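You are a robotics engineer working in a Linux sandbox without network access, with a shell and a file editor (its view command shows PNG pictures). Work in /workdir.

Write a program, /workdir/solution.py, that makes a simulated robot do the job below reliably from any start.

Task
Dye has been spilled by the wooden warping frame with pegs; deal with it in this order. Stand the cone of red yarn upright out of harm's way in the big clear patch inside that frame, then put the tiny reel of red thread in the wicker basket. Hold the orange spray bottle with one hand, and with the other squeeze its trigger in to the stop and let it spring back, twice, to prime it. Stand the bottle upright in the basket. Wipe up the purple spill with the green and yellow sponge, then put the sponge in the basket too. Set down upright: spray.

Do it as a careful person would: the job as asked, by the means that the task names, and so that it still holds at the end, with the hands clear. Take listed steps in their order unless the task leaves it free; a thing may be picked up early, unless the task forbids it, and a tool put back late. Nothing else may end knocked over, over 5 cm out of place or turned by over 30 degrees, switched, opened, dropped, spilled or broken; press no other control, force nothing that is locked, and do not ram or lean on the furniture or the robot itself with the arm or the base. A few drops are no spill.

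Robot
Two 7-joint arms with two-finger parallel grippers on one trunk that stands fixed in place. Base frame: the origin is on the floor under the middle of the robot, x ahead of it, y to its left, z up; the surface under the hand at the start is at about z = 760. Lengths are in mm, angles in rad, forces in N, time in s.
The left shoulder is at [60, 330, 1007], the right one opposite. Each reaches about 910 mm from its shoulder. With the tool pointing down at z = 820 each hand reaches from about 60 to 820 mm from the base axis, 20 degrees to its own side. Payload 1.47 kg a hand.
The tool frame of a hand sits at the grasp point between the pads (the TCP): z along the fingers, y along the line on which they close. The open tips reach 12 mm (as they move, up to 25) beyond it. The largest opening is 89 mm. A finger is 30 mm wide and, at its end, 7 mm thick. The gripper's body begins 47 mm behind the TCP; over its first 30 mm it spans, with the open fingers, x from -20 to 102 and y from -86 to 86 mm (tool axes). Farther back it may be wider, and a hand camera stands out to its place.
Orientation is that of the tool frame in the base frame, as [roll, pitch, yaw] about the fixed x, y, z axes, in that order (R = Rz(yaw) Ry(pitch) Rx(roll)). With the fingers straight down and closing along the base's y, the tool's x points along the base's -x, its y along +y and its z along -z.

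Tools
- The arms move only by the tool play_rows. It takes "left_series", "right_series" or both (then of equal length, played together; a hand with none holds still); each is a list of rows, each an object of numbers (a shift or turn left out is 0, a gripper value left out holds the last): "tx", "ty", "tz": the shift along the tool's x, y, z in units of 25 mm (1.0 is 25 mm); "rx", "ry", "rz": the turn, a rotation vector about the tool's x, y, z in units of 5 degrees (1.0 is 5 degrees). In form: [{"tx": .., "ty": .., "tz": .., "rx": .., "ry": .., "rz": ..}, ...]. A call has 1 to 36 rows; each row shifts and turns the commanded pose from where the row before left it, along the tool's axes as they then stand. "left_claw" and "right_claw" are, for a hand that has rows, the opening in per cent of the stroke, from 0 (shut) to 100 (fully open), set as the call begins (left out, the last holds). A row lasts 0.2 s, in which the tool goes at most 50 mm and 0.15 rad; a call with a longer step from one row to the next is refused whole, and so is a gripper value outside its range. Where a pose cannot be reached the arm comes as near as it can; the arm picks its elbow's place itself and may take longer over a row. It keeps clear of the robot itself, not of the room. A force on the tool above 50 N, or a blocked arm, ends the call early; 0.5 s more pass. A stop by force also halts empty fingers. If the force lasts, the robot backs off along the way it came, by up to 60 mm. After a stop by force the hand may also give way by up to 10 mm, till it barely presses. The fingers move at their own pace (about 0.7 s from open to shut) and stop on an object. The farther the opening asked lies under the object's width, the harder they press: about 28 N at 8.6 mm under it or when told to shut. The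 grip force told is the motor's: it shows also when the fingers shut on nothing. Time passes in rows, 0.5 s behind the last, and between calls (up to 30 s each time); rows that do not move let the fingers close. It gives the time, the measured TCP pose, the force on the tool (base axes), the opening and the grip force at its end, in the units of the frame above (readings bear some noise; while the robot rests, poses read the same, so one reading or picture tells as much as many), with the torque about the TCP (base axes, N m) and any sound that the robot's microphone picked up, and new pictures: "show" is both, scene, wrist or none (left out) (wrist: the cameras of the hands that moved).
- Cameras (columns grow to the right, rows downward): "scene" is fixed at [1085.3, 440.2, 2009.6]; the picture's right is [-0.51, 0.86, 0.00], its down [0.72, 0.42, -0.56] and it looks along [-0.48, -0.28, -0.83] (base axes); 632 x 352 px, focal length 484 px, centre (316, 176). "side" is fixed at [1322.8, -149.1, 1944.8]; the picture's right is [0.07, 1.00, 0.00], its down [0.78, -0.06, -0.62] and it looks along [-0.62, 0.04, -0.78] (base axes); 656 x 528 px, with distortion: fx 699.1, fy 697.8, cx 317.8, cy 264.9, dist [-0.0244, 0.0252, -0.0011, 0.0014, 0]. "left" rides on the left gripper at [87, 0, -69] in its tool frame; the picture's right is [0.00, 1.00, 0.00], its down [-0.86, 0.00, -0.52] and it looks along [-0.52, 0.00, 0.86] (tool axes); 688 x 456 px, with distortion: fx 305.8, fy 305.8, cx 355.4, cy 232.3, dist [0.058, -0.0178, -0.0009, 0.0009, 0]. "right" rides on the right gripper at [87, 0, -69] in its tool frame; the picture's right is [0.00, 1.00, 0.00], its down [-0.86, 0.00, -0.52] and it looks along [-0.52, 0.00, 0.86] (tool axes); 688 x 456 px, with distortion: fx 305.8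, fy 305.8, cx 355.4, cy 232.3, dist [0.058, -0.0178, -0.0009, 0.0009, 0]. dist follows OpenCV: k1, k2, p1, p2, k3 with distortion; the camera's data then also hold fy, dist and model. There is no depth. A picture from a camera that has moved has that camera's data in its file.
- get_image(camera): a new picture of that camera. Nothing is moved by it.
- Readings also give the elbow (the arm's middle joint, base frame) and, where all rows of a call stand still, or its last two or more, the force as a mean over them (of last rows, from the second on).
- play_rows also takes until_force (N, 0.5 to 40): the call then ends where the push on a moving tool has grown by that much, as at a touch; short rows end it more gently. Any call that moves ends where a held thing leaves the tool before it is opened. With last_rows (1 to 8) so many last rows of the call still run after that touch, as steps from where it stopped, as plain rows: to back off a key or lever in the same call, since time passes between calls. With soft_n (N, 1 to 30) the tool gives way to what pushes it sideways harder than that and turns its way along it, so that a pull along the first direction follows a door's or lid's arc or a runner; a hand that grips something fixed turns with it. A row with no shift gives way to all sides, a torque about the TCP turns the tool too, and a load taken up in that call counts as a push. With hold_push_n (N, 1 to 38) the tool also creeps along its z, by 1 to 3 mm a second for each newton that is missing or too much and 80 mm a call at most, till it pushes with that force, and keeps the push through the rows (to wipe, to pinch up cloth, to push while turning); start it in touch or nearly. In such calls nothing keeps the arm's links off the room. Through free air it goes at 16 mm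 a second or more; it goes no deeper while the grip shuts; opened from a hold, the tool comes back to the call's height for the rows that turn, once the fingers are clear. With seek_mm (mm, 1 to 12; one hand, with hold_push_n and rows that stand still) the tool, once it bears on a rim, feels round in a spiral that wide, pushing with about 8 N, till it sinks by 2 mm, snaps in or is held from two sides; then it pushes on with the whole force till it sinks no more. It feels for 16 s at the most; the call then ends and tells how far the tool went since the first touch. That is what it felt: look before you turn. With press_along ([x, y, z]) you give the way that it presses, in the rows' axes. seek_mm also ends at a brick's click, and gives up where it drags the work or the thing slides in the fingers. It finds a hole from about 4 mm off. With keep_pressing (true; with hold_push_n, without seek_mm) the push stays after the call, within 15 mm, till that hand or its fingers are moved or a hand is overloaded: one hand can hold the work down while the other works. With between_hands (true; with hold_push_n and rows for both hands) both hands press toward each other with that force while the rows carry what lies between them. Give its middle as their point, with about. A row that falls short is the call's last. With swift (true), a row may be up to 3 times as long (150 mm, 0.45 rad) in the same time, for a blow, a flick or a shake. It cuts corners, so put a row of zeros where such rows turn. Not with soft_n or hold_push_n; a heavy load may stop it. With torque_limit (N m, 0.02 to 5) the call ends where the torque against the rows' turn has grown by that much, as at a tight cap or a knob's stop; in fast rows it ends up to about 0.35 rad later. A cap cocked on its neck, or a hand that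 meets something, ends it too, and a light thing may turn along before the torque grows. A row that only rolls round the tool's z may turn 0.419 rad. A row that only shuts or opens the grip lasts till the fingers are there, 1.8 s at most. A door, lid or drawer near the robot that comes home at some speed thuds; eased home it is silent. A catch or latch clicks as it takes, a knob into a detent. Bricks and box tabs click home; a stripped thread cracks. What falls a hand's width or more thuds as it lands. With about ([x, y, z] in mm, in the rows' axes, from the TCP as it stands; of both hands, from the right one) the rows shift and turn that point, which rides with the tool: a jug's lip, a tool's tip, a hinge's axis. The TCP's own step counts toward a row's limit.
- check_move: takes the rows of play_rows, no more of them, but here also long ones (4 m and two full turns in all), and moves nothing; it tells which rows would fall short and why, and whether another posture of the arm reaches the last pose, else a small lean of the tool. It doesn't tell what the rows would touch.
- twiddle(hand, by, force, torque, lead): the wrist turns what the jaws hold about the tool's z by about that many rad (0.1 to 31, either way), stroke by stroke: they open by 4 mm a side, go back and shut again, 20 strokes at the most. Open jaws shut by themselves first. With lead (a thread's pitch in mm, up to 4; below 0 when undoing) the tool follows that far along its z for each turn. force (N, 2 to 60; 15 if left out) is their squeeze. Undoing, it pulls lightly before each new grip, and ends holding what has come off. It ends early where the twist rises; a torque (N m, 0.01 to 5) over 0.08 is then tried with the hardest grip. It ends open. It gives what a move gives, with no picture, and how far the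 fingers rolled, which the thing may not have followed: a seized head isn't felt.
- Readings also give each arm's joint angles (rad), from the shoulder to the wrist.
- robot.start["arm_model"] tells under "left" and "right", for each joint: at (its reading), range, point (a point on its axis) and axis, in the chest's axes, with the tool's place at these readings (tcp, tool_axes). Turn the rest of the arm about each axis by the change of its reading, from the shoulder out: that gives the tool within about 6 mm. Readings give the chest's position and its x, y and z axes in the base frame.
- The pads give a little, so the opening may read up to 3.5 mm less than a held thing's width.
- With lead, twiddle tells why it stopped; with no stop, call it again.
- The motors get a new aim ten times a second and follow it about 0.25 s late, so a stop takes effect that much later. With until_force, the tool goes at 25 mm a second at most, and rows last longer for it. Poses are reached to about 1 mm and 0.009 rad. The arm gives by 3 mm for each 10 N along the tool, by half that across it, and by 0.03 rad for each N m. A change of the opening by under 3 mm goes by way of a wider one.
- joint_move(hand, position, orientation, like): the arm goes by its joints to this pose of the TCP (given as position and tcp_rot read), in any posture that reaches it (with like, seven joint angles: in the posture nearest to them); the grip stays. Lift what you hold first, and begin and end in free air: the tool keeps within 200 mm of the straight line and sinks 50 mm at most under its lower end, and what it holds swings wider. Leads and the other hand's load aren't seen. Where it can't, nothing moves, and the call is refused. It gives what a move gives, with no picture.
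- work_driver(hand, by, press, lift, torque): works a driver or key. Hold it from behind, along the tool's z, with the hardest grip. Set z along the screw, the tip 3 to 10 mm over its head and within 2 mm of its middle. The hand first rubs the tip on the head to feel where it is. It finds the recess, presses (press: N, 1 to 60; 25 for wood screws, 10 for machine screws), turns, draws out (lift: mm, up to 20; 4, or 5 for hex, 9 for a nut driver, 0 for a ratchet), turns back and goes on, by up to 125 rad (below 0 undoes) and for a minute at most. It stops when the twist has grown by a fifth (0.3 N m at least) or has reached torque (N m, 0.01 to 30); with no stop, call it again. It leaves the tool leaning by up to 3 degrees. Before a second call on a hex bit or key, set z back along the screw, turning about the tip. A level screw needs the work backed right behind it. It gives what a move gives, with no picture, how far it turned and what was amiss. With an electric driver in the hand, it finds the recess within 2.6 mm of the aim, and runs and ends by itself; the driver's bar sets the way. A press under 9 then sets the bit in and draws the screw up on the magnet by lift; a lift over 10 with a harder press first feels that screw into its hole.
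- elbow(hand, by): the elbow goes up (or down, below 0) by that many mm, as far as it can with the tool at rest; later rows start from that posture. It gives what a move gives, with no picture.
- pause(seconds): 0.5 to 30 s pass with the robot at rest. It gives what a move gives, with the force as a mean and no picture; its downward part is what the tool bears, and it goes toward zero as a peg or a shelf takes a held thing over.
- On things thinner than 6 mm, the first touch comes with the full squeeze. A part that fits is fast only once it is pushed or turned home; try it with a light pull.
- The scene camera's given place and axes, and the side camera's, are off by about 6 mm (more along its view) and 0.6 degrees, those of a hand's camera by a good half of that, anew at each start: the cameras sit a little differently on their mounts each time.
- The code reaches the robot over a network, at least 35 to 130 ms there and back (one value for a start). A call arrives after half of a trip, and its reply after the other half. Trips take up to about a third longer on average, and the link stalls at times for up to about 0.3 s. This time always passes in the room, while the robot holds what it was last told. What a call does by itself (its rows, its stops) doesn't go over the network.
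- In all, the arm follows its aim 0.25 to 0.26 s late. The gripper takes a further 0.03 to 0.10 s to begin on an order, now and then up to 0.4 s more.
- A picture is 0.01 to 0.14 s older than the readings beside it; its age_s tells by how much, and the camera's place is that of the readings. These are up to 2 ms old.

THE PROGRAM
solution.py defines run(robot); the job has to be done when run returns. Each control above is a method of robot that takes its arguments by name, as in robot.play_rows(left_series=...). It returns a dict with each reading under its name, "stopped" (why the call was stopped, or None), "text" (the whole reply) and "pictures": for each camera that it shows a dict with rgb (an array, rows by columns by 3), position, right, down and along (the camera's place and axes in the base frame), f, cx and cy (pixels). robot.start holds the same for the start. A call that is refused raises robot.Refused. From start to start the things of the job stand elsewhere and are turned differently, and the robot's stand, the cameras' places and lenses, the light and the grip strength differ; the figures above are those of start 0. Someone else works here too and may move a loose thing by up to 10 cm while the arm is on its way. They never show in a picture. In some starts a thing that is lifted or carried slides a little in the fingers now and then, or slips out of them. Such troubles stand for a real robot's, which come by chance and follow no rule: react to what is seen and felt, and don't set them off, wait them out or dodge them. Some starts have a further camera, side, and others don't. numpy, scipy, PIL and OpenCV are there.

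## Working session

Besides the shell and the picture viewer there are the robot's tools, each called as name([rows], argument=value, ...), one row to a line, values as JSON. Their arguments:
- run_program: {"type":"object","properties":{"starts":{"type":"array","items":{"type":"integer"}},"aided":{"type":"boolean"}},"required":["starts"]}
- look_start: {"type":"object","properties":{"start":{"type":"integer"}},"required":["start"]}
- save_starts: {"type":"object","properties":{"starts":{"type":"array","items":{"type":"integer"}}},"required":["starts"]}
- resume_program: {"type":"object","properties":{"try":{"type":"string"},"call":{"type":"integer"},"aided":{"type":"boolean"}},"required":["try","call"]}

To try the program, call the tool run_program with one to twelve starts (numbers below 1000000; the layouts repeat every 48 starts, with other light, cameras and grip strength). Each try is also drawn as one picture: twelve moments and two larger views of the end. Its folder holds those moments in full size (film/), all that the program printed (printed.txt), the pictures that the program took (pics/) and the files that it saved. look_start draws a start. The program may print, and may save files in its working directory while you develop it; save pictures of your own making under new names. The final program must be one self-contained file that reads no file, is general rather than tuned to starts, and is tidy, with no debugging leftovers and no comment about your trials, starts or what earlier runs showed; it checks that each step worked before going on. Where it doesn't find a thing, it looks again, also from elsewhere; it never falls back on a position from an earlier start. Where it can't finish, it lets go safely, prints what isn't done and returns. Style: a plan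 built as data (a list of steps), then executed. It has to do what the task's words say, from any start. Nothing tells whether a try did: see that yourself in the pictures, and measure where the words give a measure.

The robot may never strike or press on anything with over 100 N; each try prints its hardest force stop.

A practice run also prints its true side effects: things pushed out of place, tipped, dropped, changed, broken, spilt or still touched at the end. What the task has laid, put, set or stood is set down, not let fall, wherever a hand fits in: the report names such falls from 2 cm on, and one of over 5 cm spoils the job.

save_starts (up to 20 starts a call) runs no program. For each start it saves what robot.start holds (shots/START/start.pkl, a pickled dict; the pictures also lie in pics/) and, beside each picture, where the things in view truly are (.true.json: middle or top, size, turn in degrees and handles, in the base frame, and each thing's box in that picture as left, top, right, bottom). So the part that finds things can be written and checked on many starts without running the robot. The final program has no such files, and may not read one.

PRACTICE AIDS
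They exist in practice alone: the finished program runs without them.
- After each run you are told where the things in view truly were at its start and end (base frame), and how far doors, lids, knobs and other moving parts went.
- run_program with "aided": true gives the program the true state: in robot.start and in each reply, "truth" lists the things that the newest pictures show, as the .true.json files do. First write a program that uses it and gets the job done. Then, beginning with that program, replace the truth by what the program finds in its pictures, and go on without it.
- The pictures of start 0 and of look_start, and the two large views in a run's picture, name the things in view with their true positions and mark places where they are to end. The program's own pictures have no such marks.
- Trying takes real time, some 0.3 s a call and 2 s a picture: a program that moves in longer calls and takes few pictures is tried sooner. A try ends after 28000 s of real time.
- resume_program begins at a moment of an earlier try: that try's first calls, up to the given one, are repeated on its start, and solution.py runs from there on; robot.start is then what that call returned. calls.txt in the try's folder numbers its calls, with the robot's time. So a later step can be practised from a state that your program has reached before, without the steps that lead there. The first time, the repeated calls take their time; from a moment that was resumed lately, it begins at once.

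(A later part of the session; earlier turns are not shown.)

```bash
cd /workdir; wc -l src/*; cat src/a_head.py src/b_shapes.py
```

```text
   77 src/a_head.py
  164 src/b_shapes.py
  196 src/c_vision.py
   69 src/d_body.py
  102 src/e_find.py
  198 src/f_arm.py
  191 src/g_room.py
  270 src/h_carry.py
  226 src/i_steps.py
   63 src/j_plan.py
 1556 total
"""Deal with a dye spill beside a warping frame, with two arms.

The job is the list PLAN at the end of this file. Things are found by fitting their shapes to the
colours in the scene and hand pictures. Grips and paths are chosen by their clearance to those
shapes. Every step is repeated until the pictures and readings show that it has worked.

Lengths are in mm and angles in degrees. A pose is a 4 x 4 matrix in the base frame.
"""
from contextlib import suppress
from copy import copy
from dataclasses import dataclass
from functools import lru_cache, reduce
from itertools import islice, product, takewhile

import cv2
import numpy as np
from scipy.spatial import ConvexHull
from scipy.spatial.transform import Rotation

TABLE = 760.0
CELL = 2.0  # the spacing of grids
X, Y, Z = np.eye(3)
SIDES = {"left": 1, "right": -1}


# ---------------------------------------------------------------------------------------- geometry

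def pose(position=(0, 0, 0), axes=np.eye(3)):
    matrix = np.eye(4)
    matrix[:3, :3], matrix[:3, 3] = axes, position
    return matrix


def turn(axis, degrees):
    """The rotation matrix about a unit axis."""
    return cv2.Rodrigues(np.radians(degrees) * np.asarray(axis, float))[0]


def shifted(at, by):
    return pose(at[:3, 3] + by, at[:3, :3])


def placed(at, points):
    return points @ at[:3, :3].T + at[:3, 3]


def inverse(at):
    return pose(-at[:3, :3].T @ at[:3, 3], at[:3, :3].T)


def unit(vector):
    return np.asarray(vector, float) / max(np.linalg.norm(vector), 1e-9)


def distance(a, b):
    return float(np.linalg.norm(a[:3, 3] - b[:3, 3]))


def angle(a, b):
    """The angle between the orientations of two poses."""
    return float(np.degrees(np.arccos(np.clip((np.sum(a[:3, :3] * b[:3, :3]) - 1) / 2, -1, 1))))


def slant(direction):
    """The angle between a unit direction and straight up."""
    return float(np.degrees(np.arccos(np.clip(direction[2], -1, 1))))


def wrapped(degrees):
    return (degrees + 180) % 360 - 180


def tool_pose(position, heading, tilt):
    """A hand with its camera toward `heading` and its fingers tilted toward there as well."""
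    return pose(position, turn(Z, heading) @ turn(Y, -tilt) @ np.diag([1.0, -1.0, -1.0]))


# ------------------------------------------------------------------------------------------ shapes

def ring(z, radius, depth=None, at=(0, 0), count=16):
    around = np.linspace(0, 2 * np.pi, count, endpoint=False)
    return np.c_[at[0] + radius * np.cos(around), at[1] + (depth or radius) * np.sin(around),
                 np.full(count, z)]


def box(xs, ys, zs):
    return np.array(list(product(xs, ys, zs)), float)


def slab(outline, half_width):
    """An outline of (x, z) points, widened along y."""
    return np.array([(x, y, z) for x, z in outline for y in (-half_width, half_width)], float)


def rounded(z, half_x, half_y, radius):
    """The twelve points round a rectangle with rounded corners."""
    around = np.radians([90 * corner + step for corner in range(4) for step in (0, 45, 90)])
    signs = np.repeat([(1, 1), (-1, 1), (-1, -1), (1, -1)], 3, axis=0)
    flat = signs * (half_x - radius, half_y - radius) + radius * np.c_[np.cos(around), np.sin(around)]
    return np.c_[flat, np.full(12, z)]


class Part:
    """A convex piece of one colour."""

    def __init__(self, colour, *points):
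        self.colour = colour
        self.corners = np.vstack(points)
        self.middle = (self.corners.min(0) + self.corners.max(0)) / 2
        self.half = (self.corners.max(0) - self.corners.min(0)) / 2
        self.hull = ConvexHull(self.corners)
        bounds = [np.c_[side * np.eye(3), -side * self.middle - self.half] for side in (1, -1)]
        self.planes = np.unique(np.vstack([self.hull.equations, *bounds]).round(3), axis=0)

    def may_hide(self, points, eye):
        """Whether no face has both the eye and all the points before it."""
        before = self.planes[:, :3] @ np.vstack([eye, points]).T + self.planes[:, 3:]
        return not ((before[:, 0] > 0) & (before[:, 1:].min(1) > -6)).any()

    def surface(self, spacing):
        """Points spread over the faces, about `spacing` apart, the corners among them."""
        points = [self.corners]
        for a, b, c in self.corners[self.hull.simplices]:
            steps = int(2 * max(map(np.linalg.norm, (a - b, b - c, c - a))) / spacing) + 1
            u, v = np.nonzero(np.add.outer(np.arange(steps + 1), np.arange(steps + 1)) <= steps)
            points.append(a + np.outer(u, b - a) / steps + np.outer(v, c - a) / steps)
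        points = np.vstack(points)
        return points[np.unique(np.round(points / spacing), axis=0, return_index=True)[1]]


@dataclass(frozen=True)
class Grip:
    """Where the pads can take a thing, in its own frame."""
    point: tuple
    across: tuple           # the line on which the fingers close
    back: float             # how far the TCP stays short of the point
    width: float            # the opening that is read while the thing is held
    opening: float          # the opening to come with
    loose: float            # the opening to go with
    squeeze: float = 0.0    # the opening to ask for
    sideways: bool = False  # the fingers must come and go square to the thing's axis
    cost: float = 0.0


class Shape:
    """A kind of thing. Its frame has its origin under its middle, with z up when it stands."""

    def __init__(self, name, parts, key, rests=(np.eye(3),), alike=(0,), period=360, grips=(), halo=()):
        self.name, self.parts, self.grips = name, parts, grips
        self.halo = halo      # where it should have a darker surround
        self.key = key        # the colour to search for
        self.rests = rests    # the ways in which it can lie on a floor
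        self.period = period  # the turn on the floor after which it looks the same
        self.alike = np.array([pose(axes=turn(Z, degrees)) for degrees in alike])  # the same, about its axis
        self.obstacles = tuple(part for part in parts if part.corners[:, 2].max() > BASKET_FLOOR)
        self.corners = np.vstack([part.corners for part in parts])
        self.middle = (self.corners.min(0) + self.corners.max(0)) / 2
        self.radius = np.linalg.norm(self.corners - self.middle, axis=1).max()

    def resting(self, xy, heading, rest=np.eye(3), floor=TABLE):
        """Its pose when it rests on a floor with its middle over `xy`."""
        axes = turn(Z, heading) @ rest
        return pose([*(xy[:2] - (axes @ self.middle)[:2]), floor - (self.corners @ axes[2]).min()], axes)

    def spins(self, axes):
        """Whether it is round and stands on its end."""
        return len(self.alike) == len(ROUND) and abs(axes[2, 2]) > 0.99

    def leans(self, at):
        """Whether it lies in none of the ways in which it can on a floor."""
        if len(self.alike) == len(ROUND):
            return min(abs(slant(at[:3, 2]) - slant(rest[:, 2])) for rest in self.rests) > 1
        return max(at[2, :3] @ rest[2] for rest in self.rests) < np.cos(np.radians(1))

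    def centre(self, at):
        return placed(at, self.middle)

    def heights(self, at):
        return placed(at, self.corners)[:, 2]


def basket_parts():
    rings = [rounded(0, 77, 77, 20), rounded(8, 72, 72, 15), rounded(89, 80, 80, 17), rounded(85, 93, 93, 28)]
    spans = [(3 * corner + a, 3 * corner + b) for corner in range(4) for a, b in ((0, 2), (2, 3))]
    walls = [Part("wicker", *[r[np.arange(a, b + 1) % 12] for r in rings]) for a, b in spans]
    return walls + [Part("wicker", rings[0], rounded(BASKET_FLOOR, 77, 77, 20))]


def frame_parts():
    """Seen from the middle of the rail that bears the hank, with x into the frame."""
    parts = [Part("wood", box((x - 20, x + 20), (-295, 295), (0, 26))) for x in (0, FRAME_DEPTH)]
    parts.append(Part("hank", box((-23, 23), (-270, 270), (30, 76))))
    pegs = [(0, y, 76, 143) for y in (-122, 0, 122)]
    for y in (-248, 248):
        parts.append(Part("wood", box((-45, FRAME_DEPTH + 40), (y - 20, y + 20), (26, 50))))
        pegs += [(0, y, 76, 162)] + [(x, y, 50, 162) for x in (83, 170, 257, 344)]
    return parts + [Part("wood", ring(low, 8, at=(x, y), count=6), ring(high, 8, at=(x, y), count=6))
                    for x, y, low, high in pegs]


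ROUND = range(0, 360, 15)
BASKET_FLOOR = 8.0
FRAME_DEPTH = 450.0
FRAME_INSIDE = ((23, FRAME_DEPTH - 20), (-228, 228))

CONE = Shape("cone of red yarn",
             [Part("red", ring(0, 41), ring(169, 29.5)), Part("core", ring(169, 16), ring(174, 16))],
             key="red", rests=(np.eye(3), turn(Y, 93.9)), alike=ROUND,
             grips=[Grip((0, 0, 145), (0, 1, 0), 5, 65, 89, 89)])
REEL = Shape("reel of red thread",
             [Part("flange", ring(0, 14), ring(4, 14)), Part("crimson", ring(4, 12.5), ring(39, 12.5)),
              Part("flange", ring(39, 14), ring(43, 14))],
             halo=[Part("halo", ring(z - 6, 19), ring(z + 6, 19)) for z in (2, 41)],
             key="crimson", rests=(np.eye(3), turn(Y, 90)), alike=ROUND, period=180,
             grips=[Grip((0, 0, 21.5), (0, 1, 0), back, 26, 60, 40, cost=cost) for back, cost in ((26, 0), (15, 9))])
BOTTLE = Shape("spray bottle",
               [Part("label", ring(0, 38, 23), ring(8, 40, 25), ring(66, 40, 26)),
                Part("orange", ring(66, 40, 26), ring(84, 39, 25), ring(105, 29.5, 20.5), ring(136, 13.5)),
                Part("orange", ring(136, 13.5), ring(161, 13.3)),
                Part("amber", ring(161, 16), ring(181, 16)),
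                Part("amber", ring(181, 10), ring(194, 10)),
                Part("white", slab([(-34, 200), (-30, 218), (-22, 222), (45, 225), (45, 202), (10, 194),
                                    (-18, 193)], 12)),
                Part("white", slab([(-40, 184), (-34, 200), (-18, 193), (-34, 181)], 11)),
                Part("amber", box((45, 59), (-8, 8), (206, 222))),
                Part("amber", slab([(33, 200), (42, 200), (47, 174), (39, 174)], 7)),
                Part("amber", slab([(39, 174), (47, 174), (44, 155), (39, 155)], 7))],
               key="orange", rests=(np.eye(3), turn(X, 95), turn(X, -95)),
               grips=[Grip((0, 0, 208), (0, side, 0), 7, 24, 70, 55) for side in (1, -1)]
               + [Grip((0, 0, 150), (side, 0, 0), 17, 31, 45, 45, sideways=True, cost=30) for side in (1, -1)])
SPONGE = Shape("sponge",
               [Part("yellow", rounded(0, 45, 30, 6), rounded(22, 45, 30, 6)),
                Part("green", rounded(22, 45, 30, 6), rounded(32, 45, 30, 6))],
               key="green", rests=(np.eye(3), turn(X, 180), turn(X, 90), turn(X, -90)), alike=(0, 180),
               period=180,
               grips=[Grip((x, 0, 16), (0, 1, 0), back, 39, 84, 74, squeeze=36, cost=abs(x) / 5 + back / 3 - 5)
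                      for x in (-15, 0, 15) for back in (16, 25)])
BASKET = Shape("wicker basket", basket_parts(), key="wicker", period=90)
FRAME = Shape("warping frame", frame_parts(), key="wood")
```

```bash
cd /workdir; cat src/c_vision.py src/d_body.py
```

```text
# ------------------------------------------------------------------------------------------ vision

# Each colour after white balance, as (hues in degrees, saturations, least brightness), in shade and in light.
COLOURS = {
    "red": [((6.5, 17), (0.5, 1.1), 0.09)],
    "crimson": [((-16, 6.5), (0.42, 1.1), 0.09)],
    "orange": [((18, 31), (0.66, 1.1), 0.09), ((18, 36), (0.74, 1.1), 0.6)],
    "amber": [((24, 49), (0.55, 1.1), 0.09), ((33, 62), (0.24, 1.1), 0.88)],
    "wicker": [((27.5, 44), (0.25, 0.78), 0.09)],
    "wood": [((27, 46), (0.4, 1.1), 0.09)],
    "yellow": [((42, 65), (0.33, 1.1), 0.09)],
    "green": [((112, 158), (0.26, 0.8), 0.09)],
    "purple": [((-88, -28), (0.2, 1.1), 0.09)],
}
PALE = ("white", "hank", "flange", "halo")
MIXED = {"label": "orange", "core": "red"}  # partly of that colour, partly white or black


def within(values, span, soft):
    return np.clip(np.minimum(values - span[0], span[1] - values) / soft + 0.5, 0, 1)


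class View:
    """A picture, straightened and white-balanced, with the camera that took it."""

    def __init__(self, picture, near):
        self.near = near
        self.origin = np.array(picture["position"], float)
        self.axes = np.array([picture["right"], picture["down"], picture["along"]], float)
        self.focal = np.array([picture["f"], picture.get("fy", picture["f"])], float)
        self.centre = np.array([picture["cx"], picture["cy"]], float)
        rgb = picture["rgb"].astype(np.float32)
        self.size = np.array(rgb.shape[1::-1])
        self.open = np.ones(rgb.shape[:2], np.float32)
        if picture.get("dist") is not None:
            lens = np.array([[self.focal[0], 0, self.centre[0]], [0, self.focal[1], self.centre[1]], Z])
            rgb, self.open = (cv2.undistort(a, lens, np.array(picture["dist"], float)) for a in (rgb, self.open))
        rgb = cv2.GaussianBlur(rgb, (0, 0), 0.9 if near else 0.6) + 2
        logs = np.log(rgb[::4, ::4].reshape(-1, 3))
        tints = logs - logs.mean(1, keepdims=True)
        grey = (np.abs(tints).max(1) < 0.2) & (logs.mean(1) > np.log(35)) & (logs.max(1) < np.log(250))
        if grey.sum() > 200:
            rgb /= np.exp(np.median(tints[grey], axis=0))
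        hue, self.saturation, self.value = cv2.split(cv2.cvtColor(rgb / 255, cv2.COLOR_RGB2HSV))
        self.hue = (hue + 90) % 360 - 90
        self.matches, self.evidences = {}, {}

    def project(self, points):
        """Pixels and depths of points."""
        seen = (points - self.origin) @ self.axes.T
        return self.centre + self.focal * seen[..., :2] / np.maximum(seen[..., 2:], 1.0), seen[..., 2]

    def on_level(self, pixels, height):
        """Where the rays through pixels meet a level plane."""
        flat = (np.atleast_2d(pixels) - self.centre) / self.focal
        rays = np.c_[flat, np.ones(len(flat))] @ self.axes
        return self.origin + rays * ((height - self.origin[2]) / np.minimum(rays[:, 2:], -0.02))

    def sample(self, image, points):
        """An image's values at a grid of points in the room; nought where they are out of sight."""
        pixels, depth = self.project(points)
        pixels[depth < 20] = -10
        return cv2.remap(image, pixels.astype(np.float32), None, cv2.INTER_LINEAR)

    def outlines(self, parts, at):
        """The parts that lie in front of the camera with their outlines, the farthest first."""
        eye = placed(inverse(at), self.origin)
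        found = []
        for part in sorted(parts, key=lambda p: -np.sum(np.maximum(np.abs(eye - p.middle) - p.half, 0) ** 2)):
            pixels, depth = self.project(placed(at, part.corners))
            if depth.min() > 8:
                found.append((part, cv2.convexHull(pixels.astype(np.float32))[:, 0]))
        return found

    def without(self, bodies, margin):
        """This view with nothing to tell where some (parts, pose) pairs lie, or within `margin` pixels."""
        mask = np.zeros(self.open.shape, np.uint8)
        for parts, at in bodies:
            for _, outline in self.outlines(parts, at):
                cv2.fillConvexPoly(mask, outline.round().astype(np.int32), 1)
        view = copy(self)
        view.open = self.open * (1 - cv2.dilate(mask, np.ones((2 * margin + 1,) * 2, np.uint8)))
        return view

    def match(self, colour):
        """How well each pixel has a colour, from 0 to 1."""
        if colour not in self.matches:
            if colour in PALE:
                match = within(self.saturation, (-1, 0.2), 0.08) * within(self.value, (0.56, 9), 0.2)
            else:
                match = np.max([within(self.hue, hues, 3) * within(self.saturation, saturations, 0.12)
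                                * within(self.value, (least, 9), 0.05)
                                for hues, saturations, least in COLOURS[MIXED.get(colour, colour)]], axis=0)
            self.matches[colour] = match
        return self.matches[colour]

    def evidence(self, colour):
        """How much each pixel speaks for or against a part of this colour lying there."""
        if colour not in self.evidences:
            match = self.match(colour)
            other_thing = np.maximum(within(self.saturation, (0.3, 9), 0.1), self.match("white"))
            against = (1 - match) * (1 - 0.6 * other_thing)
            if colour in MIXED:
                against *= (1 - self.match("white")) * (colour != "core")
            self.evidences[colour] = (0.5 if colour in PALE else 1.0) * (-match if colour == "halo" else match - against)
        return self.evidences[colour]

    def patches(self, shape, at):
        """For each colour of a thing: the window that it covers, and its mask in that window."""
        outlines = self.outlines(shape.halo, at) + self.outlines(shape.parts, at)
        if not outlines:
            return []
        pixels = np.vstack([outline for _, outline in outlines])
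        low = np.clip(pixels.min(0), 0, self.size).astype(int)
        high = np.clip(pixels.max(0) + 2, 0, self.size).astype(int)
        if (high - low < 2).any():
            return []
        colours = sorted({part.colour for part, _ in outlines})
        labels = np.zeros((high - low)[::-1], np.uint8)
        for part, outline in outlines:
            cv2.fillConvexPoly(labels, ((outline - low) * 16).astype(np.int32),
                               colours.index(part.colour) + 1, shift=4)
        window = np.s_[low[1]:high[1], low[0]:high[0]]
        return [(colour, window, labels == index + 1) for index, colour in enumerate(colours)]

    def score(self, shape, at):
        return sum(float(self.evidence(colour)[window][mask] @ self.open[window][mask])
                   for colour, window, mask in self.patches(shape, at))

    def agreement(self, shape, at):
        """The share of a thing's pixels that look right (white counts for less), and the share in sight."""
        coloured, white = np.array([0.0, 3.0]), np.zeros(2)  # matching and all pixels
        for colour, window, mask in self.patches(shape, at):
            counts = np.array([self.match(colour)[window][mask] @ self.open[window][mask],
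                               self.open[window][mask].sum()])
            if colour == "halo":
                coloured[0] -= counts[0]
            elif colour == "white":
                white += counts / 4
            elif colour in (*COLOURS, "flange"):
                coloured += counts
        right = np.divide(*coloured)
        right = float(np.clip(np.divide(*coloured + white), right, right + 0.3))
        pixels, depth = self.project(placed(at, shape.corners))
        inside = (depth > 8) & (pixels >= 0).all(1) & (pixels < self.size - 1).all(1)
        columns, rows = pixels[inside].astype(int).T
        return right, float(self.open[rows, columns].sum()) / len(pixels)

    def blobs(self, colour, least):
        """The middles of the largest patches of a colour."""
        mask = (self.match(colour) * self.open > 0.5).astype(np.uint8)
        _, _, stats, middles = cv2.connectedComponentsWithStats(mask)
        order = np.argsort(-stats[1:, cv2.CC_STAT_AREA])[:8] + 1
        return [middles[index] for index in order if stats[index, cv2.CC_STAT_AREA] >= least]


def climb(score, count, step, finest):
    """Maximise a function of `count` offsets by a pattern search; give the offsets and the score."""
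    best = np.zeros(count)
    top = score(best)
    while step >= finest:
        start = best
        for direction in np.eye(count):
            for trial in (best + step * direction, best - step * direction):
                value = score(trial)
                if value > top:
                    best, top = trial, value
                    break
        if best is start:
            step /= 2
            continue
        while (value := score(2 * best - start)) > top:
            start, best, top = best, 2 * best - start, value
    return best, top


def fit(shape, at, views, shifts=(X, Y), turns=(Z,), pivot=None, step=8.0, finest=0.5):
    """Move a thing along and about the given axes to where it fits the views best."""
    pivot = shape.centre(at) if pivot is None else pivot
    shifts, turns = np.reshape(shifts, (-1, 3)), np.reshape(turns, (-1, 3))

    def moved(offsets):
        axes = cv2.Rodrigues(offsets[len(shifts):] @ turns / min(shape.radius, 200))[0]
        return pose(pivot - axes @ pivot + offsets[:len(shifts)] @ shifts, axes) @ at

    offsets, top = climb(lambda o: sum(view.score(shape, moved(o)) for view in views),
                         len(shifts) + len(turns), step, finest)
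    return moved(offsets), top


def quality(shape, at, views):
    """How well a thing at this pose agrees with the view that shows it best, from 0 to 1."""
    return max((right * min(1.0, shown / 0.5) for right, shown in (v.agreement(shape, at) for v in views)),
               default=0.0)


# --------------------------------------------------------------------------------- the robot's body

WRIST_BEHIND, WRIST_ASIDE, ARM_LENGTH = 247.0, 76.0, 649.0
CAMERA = np.array([87.0, 0.0, -69.0])
FAR = 30.0  # a gap that is wide enough for anything


def finger_reach(opening):
    """How far the fingertips stand out beyond the TCP."""
    return float(np.interp(opening, (24, 55, 89), (24.5, 21, 12)))


@lru_cache
def hand_parts(opening):
    """The gripper and its camera, in the tool frame."""
    pad, tip = opening / 2, finger_reach(opening)
    knuckle = (np.interp(opening, (24, 55, 89), (62, 74, 87)), -np.interp(opening, (24, 55, 89), (43, 53, 68)))
    finger = [(pad, tip), (pad + 7, tip), (pad + 11, tip - 30), (pad + 12, tip - 40), (pad, tip - 40)]
    link = [(pad, tip - 40), (pad + 14, tip - 39), (pad + 33, tip - 56), knuckle, (50, -95), (15, -75)]
    parts = [Part("hand", [(x, side * y, z) for x in (-15, 15) for y, z in outline])
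             for side in (1, -1) for outline in (finger, link)]
    return (
        *parts,
        Part("hand", box((-25, 25), (-30, 30), (-47,)), box((-37, 37), (-52, 52), (-85, -155))),
        Part("hand", box((-60, -30), (-20, 20), (-84, -121))),
        Part("hand", slab([(97, -67), (110, -87), (85, -103), (36, -128), (36, -112), (72, -79)], 16)),
        Part("hand", ring(-155, 50, count=8), ring(-190, 50, count=8)))


@lru_cache
def hand_points(opening):
    return np.vstack([part.surface(7 if index < 4 else 11) for index, part in enumerate(hand_parts(opening))])


@lru_cache
def thing_points(shape):
    return np.vstack([part.surface(8) for part in shape.parts])


FOREARM = Part("arm", box((-45, 220), (-65, 65), (-187, -230)))
FOREARM_POINTS = FOREARM.surface(20)


@lru_cache(maxsize=16)
def distances(parts):
    """How far the cells of a grid lie from some parts, up to FAR; and where the grid begins."""
    corners = np.vstack([part.corners for part in parts])
    first = corners.min(0) - FAR - 2 * CELL
    field = np.full(((corners.max(0) + FAR - first) / CELL).astype(int) + 3, FAR, np.float32)
    for part in parts:
        low, high = (((part.middle + side * (part.half + FAR) - first) / CELL).astype(int) for side in (-1, 1))
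        x, y, z = np.ix_(*[np.float32(start + CELL * np.arange(a, b)) for start, a, b in zip(first, low, high)])
        outside = reduce(np.maximum, (a * x + b * y + d + c * z for a, b, c, d in np.float32(part.planes)))
        window = tuple(map(slice, low, high))
        field[window] = np.minimum(field[window], outside)
    return field, first


def clearance(points, bodies):
    """The least distance, up to FAR, from points to (parts, pose) pairs; negative inside them."""
    least = FAR
    for parts, at in bodies:
        field, first = distances(parts)
        cells = at[:3, :3].T @ points.T - (at[:3, 3] @ at[:3, :3] + first - CELL / 2)[:, None]
        cells = np.ravel_multi_index((cells / CELL).astype(int), field.shape, mode="clip")
        least = min(least, float(field.take(cells).min()))
    return least
```

```bash
cd /workdir; cat src/e_find.py src/f_arm.py
```

```text
# ---------------------------------------------------------------------------------- finding things

BENCH = ((120, 900), (-720, 470))
HAND_ROOM = 35.0  # what stands in the frame is taller than its rails, so it is given a wider berth


def on_bench(point):
    return all(low < value < high for value, (low, high) in zip(point, BENCH))


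def level_grid(xs, ys, height):
    """A grid of points, one to a CELL."""
    x, y = np.meshgrid(np.arange(*xs, CELL), np.arange(*ys, CELL), indexing="ij")
    return np.dstack([x, y, np.full_like(x, height)])


def disc(radius):
    return cv2.getStructuringElement(cv2.MORPH_ELLIPSE, (2 * round(radius / CELL) + 1,) * 2)


def settle(shape, at, views, **steps):
    """Fit a thing that slides and turns on its floor."""
    return fit(shape, at, views, turns=() if shape.spins(at) else (Z,), **steps)


def loosen(shape, at, views, **steps):
    """Fit a thing that may lie anyhow."""
    return fit(shape, at, views, shifts=np.eye(3), turns=at[:3, :2 if len(shape.alike) > 2 else 3].T, **steps)


def most_likely(shape, guesses, views, count):
    """The rough fits from the best few guesses."""
    guesses = sorted(guesses, key=lambda at: -sum(view.score(shape, at) for view in views))
    return [settle(shape, at, views, step=16, finest=4) for at in guesses[:count]]


def best(fits):
    return max(fits, key=lambda entry: entry[1], default=(None, 0.0))


def search(shape, views, floor_at):
    """The resting pose that fits best wherever a patch of the thing's colour lies, with its score."""
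    spots = []
    for view in views:
        for pixel, rest in product(view.blobs(shape.key, shape.radius / 3), shape.rests[:2]):
            spot = view.on_level(pixel, min(shape.centre(shape.resting(Z, 0, rest))[2], TABLE + 85))[0]
            if on_bench(spot) and all(np.linalg.norm(spot - other) > shape.radius / 4 for other in spots):
                spots.append(spot)
    fits = []
    for rest in shape.rests:
        headings = [0] if shape.spins(rest) else range(0, shape.period, 30)
        guesses = [shape.resting(spot, heading, rest, floor_at(spot)) for spot in spots for heading in headings]
        fits += most_likely(shape, guesses, views, 4)
    fits = [at for at, _ in sorted(fits, key=lambda entry: -entry[1])[:3]]
    if shape is BOTTLE:
        fits += [shifted(turned, (0, 0, shape.heights(at).min() - shape.heights(turned).min()))
                 for at in fits[:1] for turned in [at @ pose(axes=turn(Z, 180))]]
    return best(settle(shape, at, views, step=4) for at in fits)


def search_leaning(shape, near, views):
    """The pose that fits best for a thing that leans on something, about where a resting pose is."""
    guesses = []
    for heading, tilt, spin, rise in product(range(0, 360, 45), (25, 55, 80), range(0, shape.period, 60), (0, 40)):
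        if spin == 0 or len(shape.alike) <= 2:
            at = shape.resting(shape.centre(near), heading, turn(Y, tilt) @ turn(Z, spin), TABLE + rise)
            ray = min(views, key=lambda view: np.linalg.norm(view.origin - at[:3, 3])).origin - shape.centre(near)
            guesses.append(shifted(at, ray * (1, 1, 0) * (shape.centre(at) - shape.centre(near))[2] / ray[2]))
    guesses = sorted(guesses, key=lambda at: -sum(view.score(shape, at) for view in views))
    rough = best(loosen(shape, at, views, step=16, finest=4) for at in [near, *guesses[:6]])[0]
    return loosen(shape, rough, views, step=4)


def search_frame(views):
    guesses = [pose((x, y, TABLE)) for x in range(450, 800, 30) for y in range(-250, 200, 40)]
    return settle(FRAME, best(most_likely(FRAME, guesses, views, 3))[0], views, step=4, finest=1)[0]


def clear_patch(frame, views):
    """The middle of the widest stretch of bare table inside the frame, and the room round it."""
    grid = placed(frame, level_grid(*FRAME_INSIDE, 0))
    covered = seen = bare = np.zeros(grid.shape[:2], bool)
    for view in views:
        between = view.without([(FRAME.parts, frame)], 5).open
        covered = covered | (view.sample(view.open, grid) > 0.5)
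        seen = seen | (view.sample(between, grid) > 0.5)
        bare = bare | (view.sample(between * (view.value < 0.45) * (view.saturation < 0.3), grid) > 0.5)
    taken = cv2.morphologyEx((seen & ~bare | ~covered).astype(np.uint8), cv2.MORPH_OPEN, disc(24))
    to_things = cv2.distanceTransform(1 - taken, cv2.DIST_L2, 5)
    to_rails = cv2.distanceTransform(np.pad(np.ones_like(taken), 1), cv2.DIST_L2, 5)[1:-1, 1:-1]
    room = np.minimum(to_rails * CELL, to_things * CELL - HAND_ROOM)
    stretches = cv2.connectedComponents((room > 0.9 * room.max()).astype(np.uint8))[1]
    return grid[stretches == stretches.flat[room.argmax()]].mean(0), float(room.max())


def dye_in(views, xs, ys):
    """The points of the table within these spans that are stained."""
    grid = level_grid(xs, ys, TABLE)
    stained = np.max([view.sample(view.match("purple") * view.open, grid) for view in views], axis=0) > 0.5
    return grid[cv2.morphologyEx(stained.astype(np.uint8), cv2.MORPH_OPEN, disc(2)) > 0]


# ---------------------------------------------------------------------------------------- the arms

HIGH = TABLE + 270  # at this height an empty hand passes over everything


class Trouble(Exception):
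    """Something did not go as planned."""


@dataclass(frozen=True, eq=False)
class Hold:
    """A way to hold a thing."""
    shape: Shape
    grip: Grip
    tool: np.ndarray  # the tool's pose in the thing's frame

    def way_out(self, at):
        """The direction in which the open hand leaves the thing at this pose."""
        return at[:3, :3] @ unit(self.tool[:3, 2] * (-1, -1, 0)) if self.grip.sideways else Z

    def clears_floor(self, at):
        tips = placed(at @ self.tool, hand_points(round(self.grip.width)))
        return tips[:, 2].min() > self.shape.heights(at).min() + 3


@lru_cache
def holds_of(shape):
    """Each grip of a thing, at each lean about its closing line that leaves the fingers room."""
    holds = []
    for grip, lean in product(shape.grips, range(0, 360, 10)):
        y, z = np.array(grip.across, float), turn(grip.across, lean) @ -Z
        hold = Hold(shape, grip, pose(grip.point - grip.back * z, np.c_[np.cross(y, z), y, z]))
        way = hold.way_out(np.eye(4)) if grip.sideways else -z
        if min(clearance(placed(shifted(hold.tool, way * back), hand_points(grip.opening)),
                         [(shape.obstacles, np.eye(4))]) for back in (0, 15, 30)) > 1.5:
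            holds.append(hold)
    return holds


class Arm:
    """One arm: where it is, what it holds and how it is moved."""

    def __init__(self, room, side):
        robot = room.robot
        self.room, self.robot, self.side, self.sign = room, robot, side, SIDES[side]
        self.shoulder = np.add(robot.start["chest position"], robot.start["arm_model"][side]["point"][0])
        self.hold = None
        self.note(robot.start)
        self.aim = self.at

    def note(self, reading):
        axes = Rotation.from_euler("xyz", reading[f"{self.side}_tcp_rot"]).as_matrix()
        self.at = pose(reading[f"{self.side}_position"], axes)
        self.width = reading[f"{self.side}_gripper_width"]
        self.squeeze = reading[f"{self.side}_grasp_force"]
        self.elbow = np.array(reading[f"{self.side}_elbow"])

    def load_at(self):
        return self.at @ inverse(self.hold.tool)

    def hand(self):
        return hand_parts(round(self.width)), self.at

    def forearm(self):
        cube = box(*[(-60, 60)] * 3)
        return [Part("arm", cube + self.elbow, cube + placed(self.at, -WRIST_BEHIND * Z))], np.eye(4)

    def points(self, tool, opening):
        """Points on the hand and the near end of the forearm, for a pose of the tool."""
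        toward = tool[:3, :3].T @ (self.shoulder + 250 * Z - tool[:3, 3])
        wrist = pose(axes=turn(Z, np.degrees(np.arctan2(toward[1], toward[0]))))
        return np.vstack([placed(tool, hand_points(opening)), placed(tool @ wrist, FOREARM_POINTS)])

    def bearing(self, tools):
        """The heading from the wrist to the shoulder."""
        toward = self.shoulder - tools[..., :3, 3] + WRIST_BEHIND * tools[..., :3, 2]
        return np.degrees(np.arctan2(toward[..., 1], toward[..., 0]))

    def twist(self, tools):
        """How far the last joint has turned the camera from facing the shoulder; it cannot pass -30."""
        heading = np.arctan2(tools[..., 1, 0] + tools[..., 0, 1], tools[..., 0, 0] - tools[..., 1, 1])
        return (self.sign * (np.degrees(heading) - self.bearing(tools)) + 30) % 360 - 30

    def stretch(self, tools):
        """The distance from the shoulder to the wrist."""
        toward = self.shoulder - tools[..., :3, 3] + WRIST_BEHIND * tools[..., :3, 2]
        along = np.sum(toward * tools[..., :3, 2], axis=-1)
        return np.hypot(along, np.sqrt(np.maximum(np.sum(toward ** 2, axis=-1) - along ** 2, 0)) - WRIST_ASIDE)

    def effort(self, tools):
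        """What it costs to bring the tool to these poses; infinite where the arm cannot."""
        stretch, twist = self.stretch(tools), self.twist(tools)
        cost = (np.interp(stretch, (200, 300, ARM_LENGTH - 80, ARM_LENGTH - 15), (20, 0, 0, 20))
                + np.interp(twist, (0, 90, 180, 260, 305), (25, 2, 0, 2, 25)))
        own_side = self.sign * tools[..., 1, 3] > -270
        return np.where((stretch < ARM_LENGTH - 15) & (twist > 0) & (twist < 305) & own_side, cost, np.inf)

    def strain(self, tools):
        """The same for a hand that comes down from above, and had better point down."""
        raised = tools.copy()
        raised[..., 2, 3] = np.maximum(tools[..., 2, 3] + 170, HIGH)
        tilt = np.degrees(np.arccos(np.clip(-tools[..., 2, 2], -1, 1)))
        cost = (tilt / 11) ** 2 + 80 * np.abs(tools[..., 2, 1]) - 20 * np.minimum(tools[..., 2, 0], 0)
        return np.where(tilt < 72, cost + np.maximum(self.effort(tools), self.effort(raised)), np.inf)

    def path(self, start, waypoints, stride, swing):
        """Poses along straight lines, turning the way round that the last joint can."""
        poses = [start]
        for end in waypoints:
            start, change = poses[-1], end[:3, :3] @ poses[-1][:3, :3].T
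            yaw = np.degrees(np.arctan2(change[1, 0] - change[0, 1], change[0, 0] + change[1, 1]))
            needed = self.sign * (self.twist(end) - self.twist(start)) + wrapped(self.bearing(end)
                                                                               - self.bearing(start))
            if angle(start, end) > 10:
                yaw = needed + wrapped(yaw - needed)
            tip = Rotation.from_matrix(turn(Z, -yaw) @ change).as_rotvec()
            count = int(max(distance(start, end) / stride, np.hypot(yaw, np.degrees(np.linalg.norm(tip))) / swing)) + 1
            poses += [pose(start[:3, 3] + share * (end - start)[:3, 3],
                           turn(Z, share * yaw) @ cv2.Rodrigues(share * tip)[0] @ start[:3, :3])
                      for share in np.arange(1, count + 1) / count]
        return poses

    @staticmethod
    def rows(poses):
        steps = [inverse(a) @ b for a, b in zip(poses, poses[1:])]
        values = [[*step[:3, 3] / 25, *Rotation.from_matrix(step[:3, :3]).as_rotvec(degrees=True) / 5]
                  for step in steps]
        return [dict(zip(("tx", "ty", "tz", "rx", "ry", "rz"), map(float, row))) for row in values]

    def reaches(self, waypoints):
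        rows = self.rows(self.path(self.aim, waypoints, 200, 45))[:36]
        try:
            return "every row is in reach" in self.robot.check_move(**{f"{self.side}_series": rows})["text"]
        except self.robot.Refused:
            return False

    def play(self, rows, **options):
        """Play rows; tell why they were stopped, if they were."""
        reply = self.robot.play_rows(**{f"{self.side}_series": rows}, **options)
        for arm in self.room.arms:
            arm.note(reply)
        if reply["stopped"] or "hold_push_n" in options:
            self.aim = self.at
        return reply["stopped"]

    def raise_elbow(self):
        if self.elbow[2] < self.shoulder[2] + 260:
            self.note(self.robot.elbow(hand=self.side, by=float(self.shoulder[2] + 285 - self.elbow[2])))
            self.aim = self.at

    def grips(self, grip):
        return self.squeeze > 2.5 and abs(self.width - grip.width) < 12

    def check_grip(self):
        """Fail if the grip on the load has gone slack; shut the fingers again to see whether it is still there."""
        if not self.hold or self.grips(self.hold.grip):
            return
        shape, grip = self.hold.shape, self.hold.grip
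        self.fingers(grip.squeeze)
        if self.grips(grip):
            raise Trouble(f"the {shape.name} slid in the fingers")
        self.room.lose(shape, self.load_at())
        self.hold = None
        raise Trouble(f"the {shape.name} slipped out of the fingers")

    def move(self, *waypoints, stride=None, **options):
        """Go through the waypoints. Tell whether a touch that was asked for ended the move."""
        stride = stride or (25 if self.hold else 40)
        poses = self.path(self.aim, waypoints, stride, 5.5 if self.hold else 8)
        for first in range(0, len(poses) - 1, 36):
            leg = poses[first:first + 37]
            self.aim = leg[-1]
            stopped = self.play(self.rows(leg), **options)
            self.check_grip()
            if stopped and "as was asked" in stopped:
                return True
            if stopped:
                raise Trouble(f"the {self.side} arm {stopped}")
        missed = distance(self.at, waypoints[-1]), angle(self.at, waypoints[-1])
        if missed[0] > 2.5 or missed[1] > 1:
            self.aim = self.at
        if missed[0] > 15 or missed[1] > 5:
            raise Trouble(f"the {self.side} arm fell short")
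        return False

    def feel(self, target, force=6.0, stride=5):
        """Go slowly to a pose where nothing should be in the way."""
        if self.move(target, stride=stride, until_force=force):
            raise Trouble(f"the {self.side} hand touched something")

    def fingers(self, opening):
        self.play([{"tx": 0.0}] * 2, **{f"{self.side}_claw": min(100.0, opening / 0.89)})

    def let_go(self, opening):
        self.hold = None
        self.fingers(opening)
```

```bash
cd /workdir; cat src/g_room.py
```

```text
# ---------------------------------------------------------------------------------------- the room

LOOSE = (CONE, BOTTLE, BASKET, SPONGE, REEL)
LOOKOUTS = ((400, -150), (400, 150), (400, -450), (600, -250), (600, 200), (280, 0))


class Room:
    """Where the things are, and the ways of the hands between them."""

    def __init__(self, robot):
        self.robot = robot
        self.arms = [Arm(self, side) for side in SIDES]
        self.at = {}       # the pose in which each thing was seen last
        self.seen = set()  # the things that the latest look showed
        self.fallen = set()  # the things that have fallen since they were held last, and may lean on others
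        self.tried = set()   # the arms and holds with which a thing has been stood up, or not
        self.patch = None
        self.dye = np.empty((0, 3))
        self.strokes = 0   # how often the trigger has been squeezed

    def other(self, arm):
        return self.arms[arm is self.arms[0]]

    def nearest(self, point):
        return min(self.arms, key=lambda arm: np.linalg.norm(arm.shoulder - point))

    def holder(self, shape):
        return next((arm for arm in self.arms if arm.hold and arm.hold.shape is shape), None)

    def bodies(self, but=None):
        return [(shape.obstacles, at) for shape, at in self.at.items()
                if shape is not but and not self.holder(shape)]

    def in_basket(self, point, margin=0):
        return BASKET in self.at and np.abs(placed(inverse(self.at[BASKET]), point)[:2]).max() < 75 - margin

    def floor_at(self, point):
        return TABLE + BASKET_FLOOR * self.in_basket(point)

    def lose(self, shape, at):
        """Note that a thing has fallen from this pose."""
        self.at[shape] = shifted(at, Z * (self.floor_at(shape.centre(at)) - shape.heights(at).min()))
        self.fallen.add(shape)
        self.seen = set()

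    # Looking

    def view(self, camera, picture=None):
        """A picture with the robot's hands and arms left out."""
        picture = picture or self.robot.get_image(camera=camera)["pictures"][camera]
        view = View(picture, near=camera != "scene")
        return view.without([arm.hand() for arm in self.arms]
                            + [arm.forearm() for arm in self.arms if arm.side != camera], 9 if view.near else 4)

    def look(self, *cameras, pictures=None):
        """Take pictures and bring the poses up to date. Give the views, with the loose things left out."""
        views = [self.view(camera, (pictures or {}).get(camera)) for camera in cameras]
        for arm in self.arms:
            if arm.hold:
                self.check_hold(arm, [view for view, camera in zip(views, cameras) if camera == arm.side])
                views = [view.without([(arm.hold.shape.parts, arm.load_at())], 12) for view in views]
        self.seen = set()
        for shape in LOOSE:
            if not self.holder(shape):
                self.locate(shape, views)
        return [view.without([(shape.parts, self.at[shape]) for shape in self.seen], 3) for view in views]

    def check_hold(self, arm, views):
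        """Follow a thing that has slid or swung in the fingers."""
        shape, at = arm.hold.shape, arm.load_at()
        if views:
            x, y, z = arm.at[:3, :3].T
            now, score = fit(shape, at, views, shifts=(x, z), turns=(y,), pivot=arm.at[:3, 3], step=4)
            if quality(shape, now, views) > 0.6 and views[0].score(shape, at) < 0.8 * score:
                arm.hold = Hold(shape, arm.hold.grip, inverse(now) @ arm.at)

    def unhidden(self, shape, at, views):
        """The views without the pieces of other things that may hide a thing at this pose."""
        corners = placed(at, shape.corners)
        return [view.without([([part for part in parts
                                if part.may_hide(placed(inverse(there), corners), placed(inverse(there), view.origin))],
                               there) for parts, there in self.bodies(but=shape)], 2) for view in views]

    def locate(self, shape, views):
        """Follow a thing from where it was; if it is not there, search the views for it."""
        fits, known = [], self.at.get(shape)
        good, fair = (0.5, 0.35) if shape is REEL else (0.75, 0.55)
        if known is not None:
            clear = self.unhidden(shape, known, views)
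            showing = [view for view in clear if view.agreement(shape, known)[1] > 0.3]
            if not showing and len(views) == 1:
                return
            at = (loosen if shape.leans(known) else settle)(shape, known, clear, step=4)[0]
            moved = np.linalg.norm(shape.centre(at) - shape.centre(known))
            nearest = min(np.linalg.norm(view.origin - known[:3, 3]) for view in showing or views)
            if moved < np.clip(nearest / 30, 10, 25) and quality(shape, at, clear) > good and not shape.leans(at):
                self.at[shape] = at if nearest < 480 else known
                self.seen.add(shape)
                return
            fits.append(at)
        others = [(other.parts, self.at[other]) for other in self.seen - {shape, BASKET}]
        rest = [view.without(others, 2) for view in views]
        found = search(shape, rest, (lambda point: TABLE) if shape is BASKET else self.floor_at)[0]
        fits += [] if found is None else [settle(shape, found, self.unhidden(shape, found, rest), step=2)[0]]
        at = max(fits, key=lambda at: self.merit(shape, at, rest), default=None)
        if at is None:
            return
        if shape in self.fallen:
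            near = [view for view in self.unhidden(shape, at, rest) if view.near]
            leaning = [search_leaning(shape, at, near)[0]] if near else []
            at = max([at, *leaning], key=lambda at: self.merit(shape, at, rest))
        if self.merit(shape, at, rest) > 0 and quality(shape, at, self.unhidden(shape, at, rest)) > fair:
            self.at[shape] = at
            self.seen.add(shape)

    def merit(self, shape, at, views):
        """A pose's score; one that leans counts for less, and only if there is something to lean on."""
        score = sum(view.score(shape, at) for view in self.unhidden(shape, at, views))
        if not shape.leans(at):
            return score
        propped = clearance(placed(at, thing_points(shape)), self.bodies(but=shape)) < 12
        return 0.87 * score * (propped and shape.heights(at).min() > TABLE - 12)

    def survey(self):
        """Draw the empty hands back and look with every camera."""
        for arm in self.arms:
            self.park(arm)
        return self.look("scene", *SIDES)

    def look_at(self, point, arm=None, height=400):
        """Look down on a point of the table with a hand's camera."""
        arm = arm or self.nearest(point)
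        self.park(self.other(arm))
        outward = np.degrees(np.arctan2(*(point - arm.shoulder)[1::-1]))
        for tilt in (15, 30, 45, 60):
            tool = tool_pose((0, 0, 0), outward, tilt)
            ray = tool[:3, :3] @ turn(Y, -20) @ Z
            tool[:3, 3] = point + ray * height / ray[2] - tool[:3, :3] @ CAMERA
            if arm.effort(tool) < 10:
                break
        self.travel(arm, tool)
        return self.look(arm.side)

    def find(self, shape):
        """Make sure that a thing's pose is fresh, looking from more and more places."""
        if shape not in self.seen and not self.holder(shape):
            self.survey()
        last = [shape.centre(self.at[shape])[:2]] if shape in self.at else []
        for x, y in [*last, *LOOKOUTS]:
            if shape in self.seen or self.holder(shape):
                return
            self.look_at(np.array([x, y, TABLE]))
        if shape not in self.seen:
            self.at.pop(shape, None)
            raise Trouble(f"the {shape.name} is not to be seen")

    # Moving

    def route(self, arm, start, end, hold):
        """Waypoints up, across and down, just high enough to pass everything. A load stays low while it can."""
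        bodies = self.bodies(but=hold and hold.shape) + [(hand_parts(89), self.other(arm).at)]
        load = placed(inverse(hold.tool), thing_points(hold.shape)) if hold else np.empty((0, 3))

        def free(tool):
            cloud = np.vstack([arm.points(tool, round(arm.width)), placed(tool, load)])
            return cloud[:, 2].min() > TABLE + 8 and clearance(cloud, bodies) > 22

        if hold:
            level = shifted(end, Z * (start - end)[2, 3])
            start = [start, *takewhile(free, arm.path(start, [level], 30, 15))][-1]
        near = distance(start, end) < 60 and angle(start, end) < 20
        lowest = max(start[2, 3], end[2, 3]) if near else start[2, 3] if hold else HIGH
        for height in np.arange(lowest, HIGH + 200, 15):
            first, last = (shifted(at, Z * max(height - at[2, 3], 0)) for at in (start, end))
            if hold:
                first = shifted(first, Z * (last - first)[2, 3])
            if all(map(free, arm.path(first, [last], 30, 15))):
                return [start, first, last, end]
        raise Trouble(f"the {arm.side} hand has no free way")

    def travel(self, arm, end):
        arm.move(*self.route(arm, arm.aim, end, arm.hold))

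    def park(self, arm):
        """Take an empty hand out to its side, from where its camera overlooks the table."""
        rest = tool_pose((350, arm.sign * 510, 1100), arm.sign * 90, 0)
        if not arm.hold and distance(arm.aim, rest) > 20:
            self.travel(arm, rest)
            arm.raise_elbow()
```

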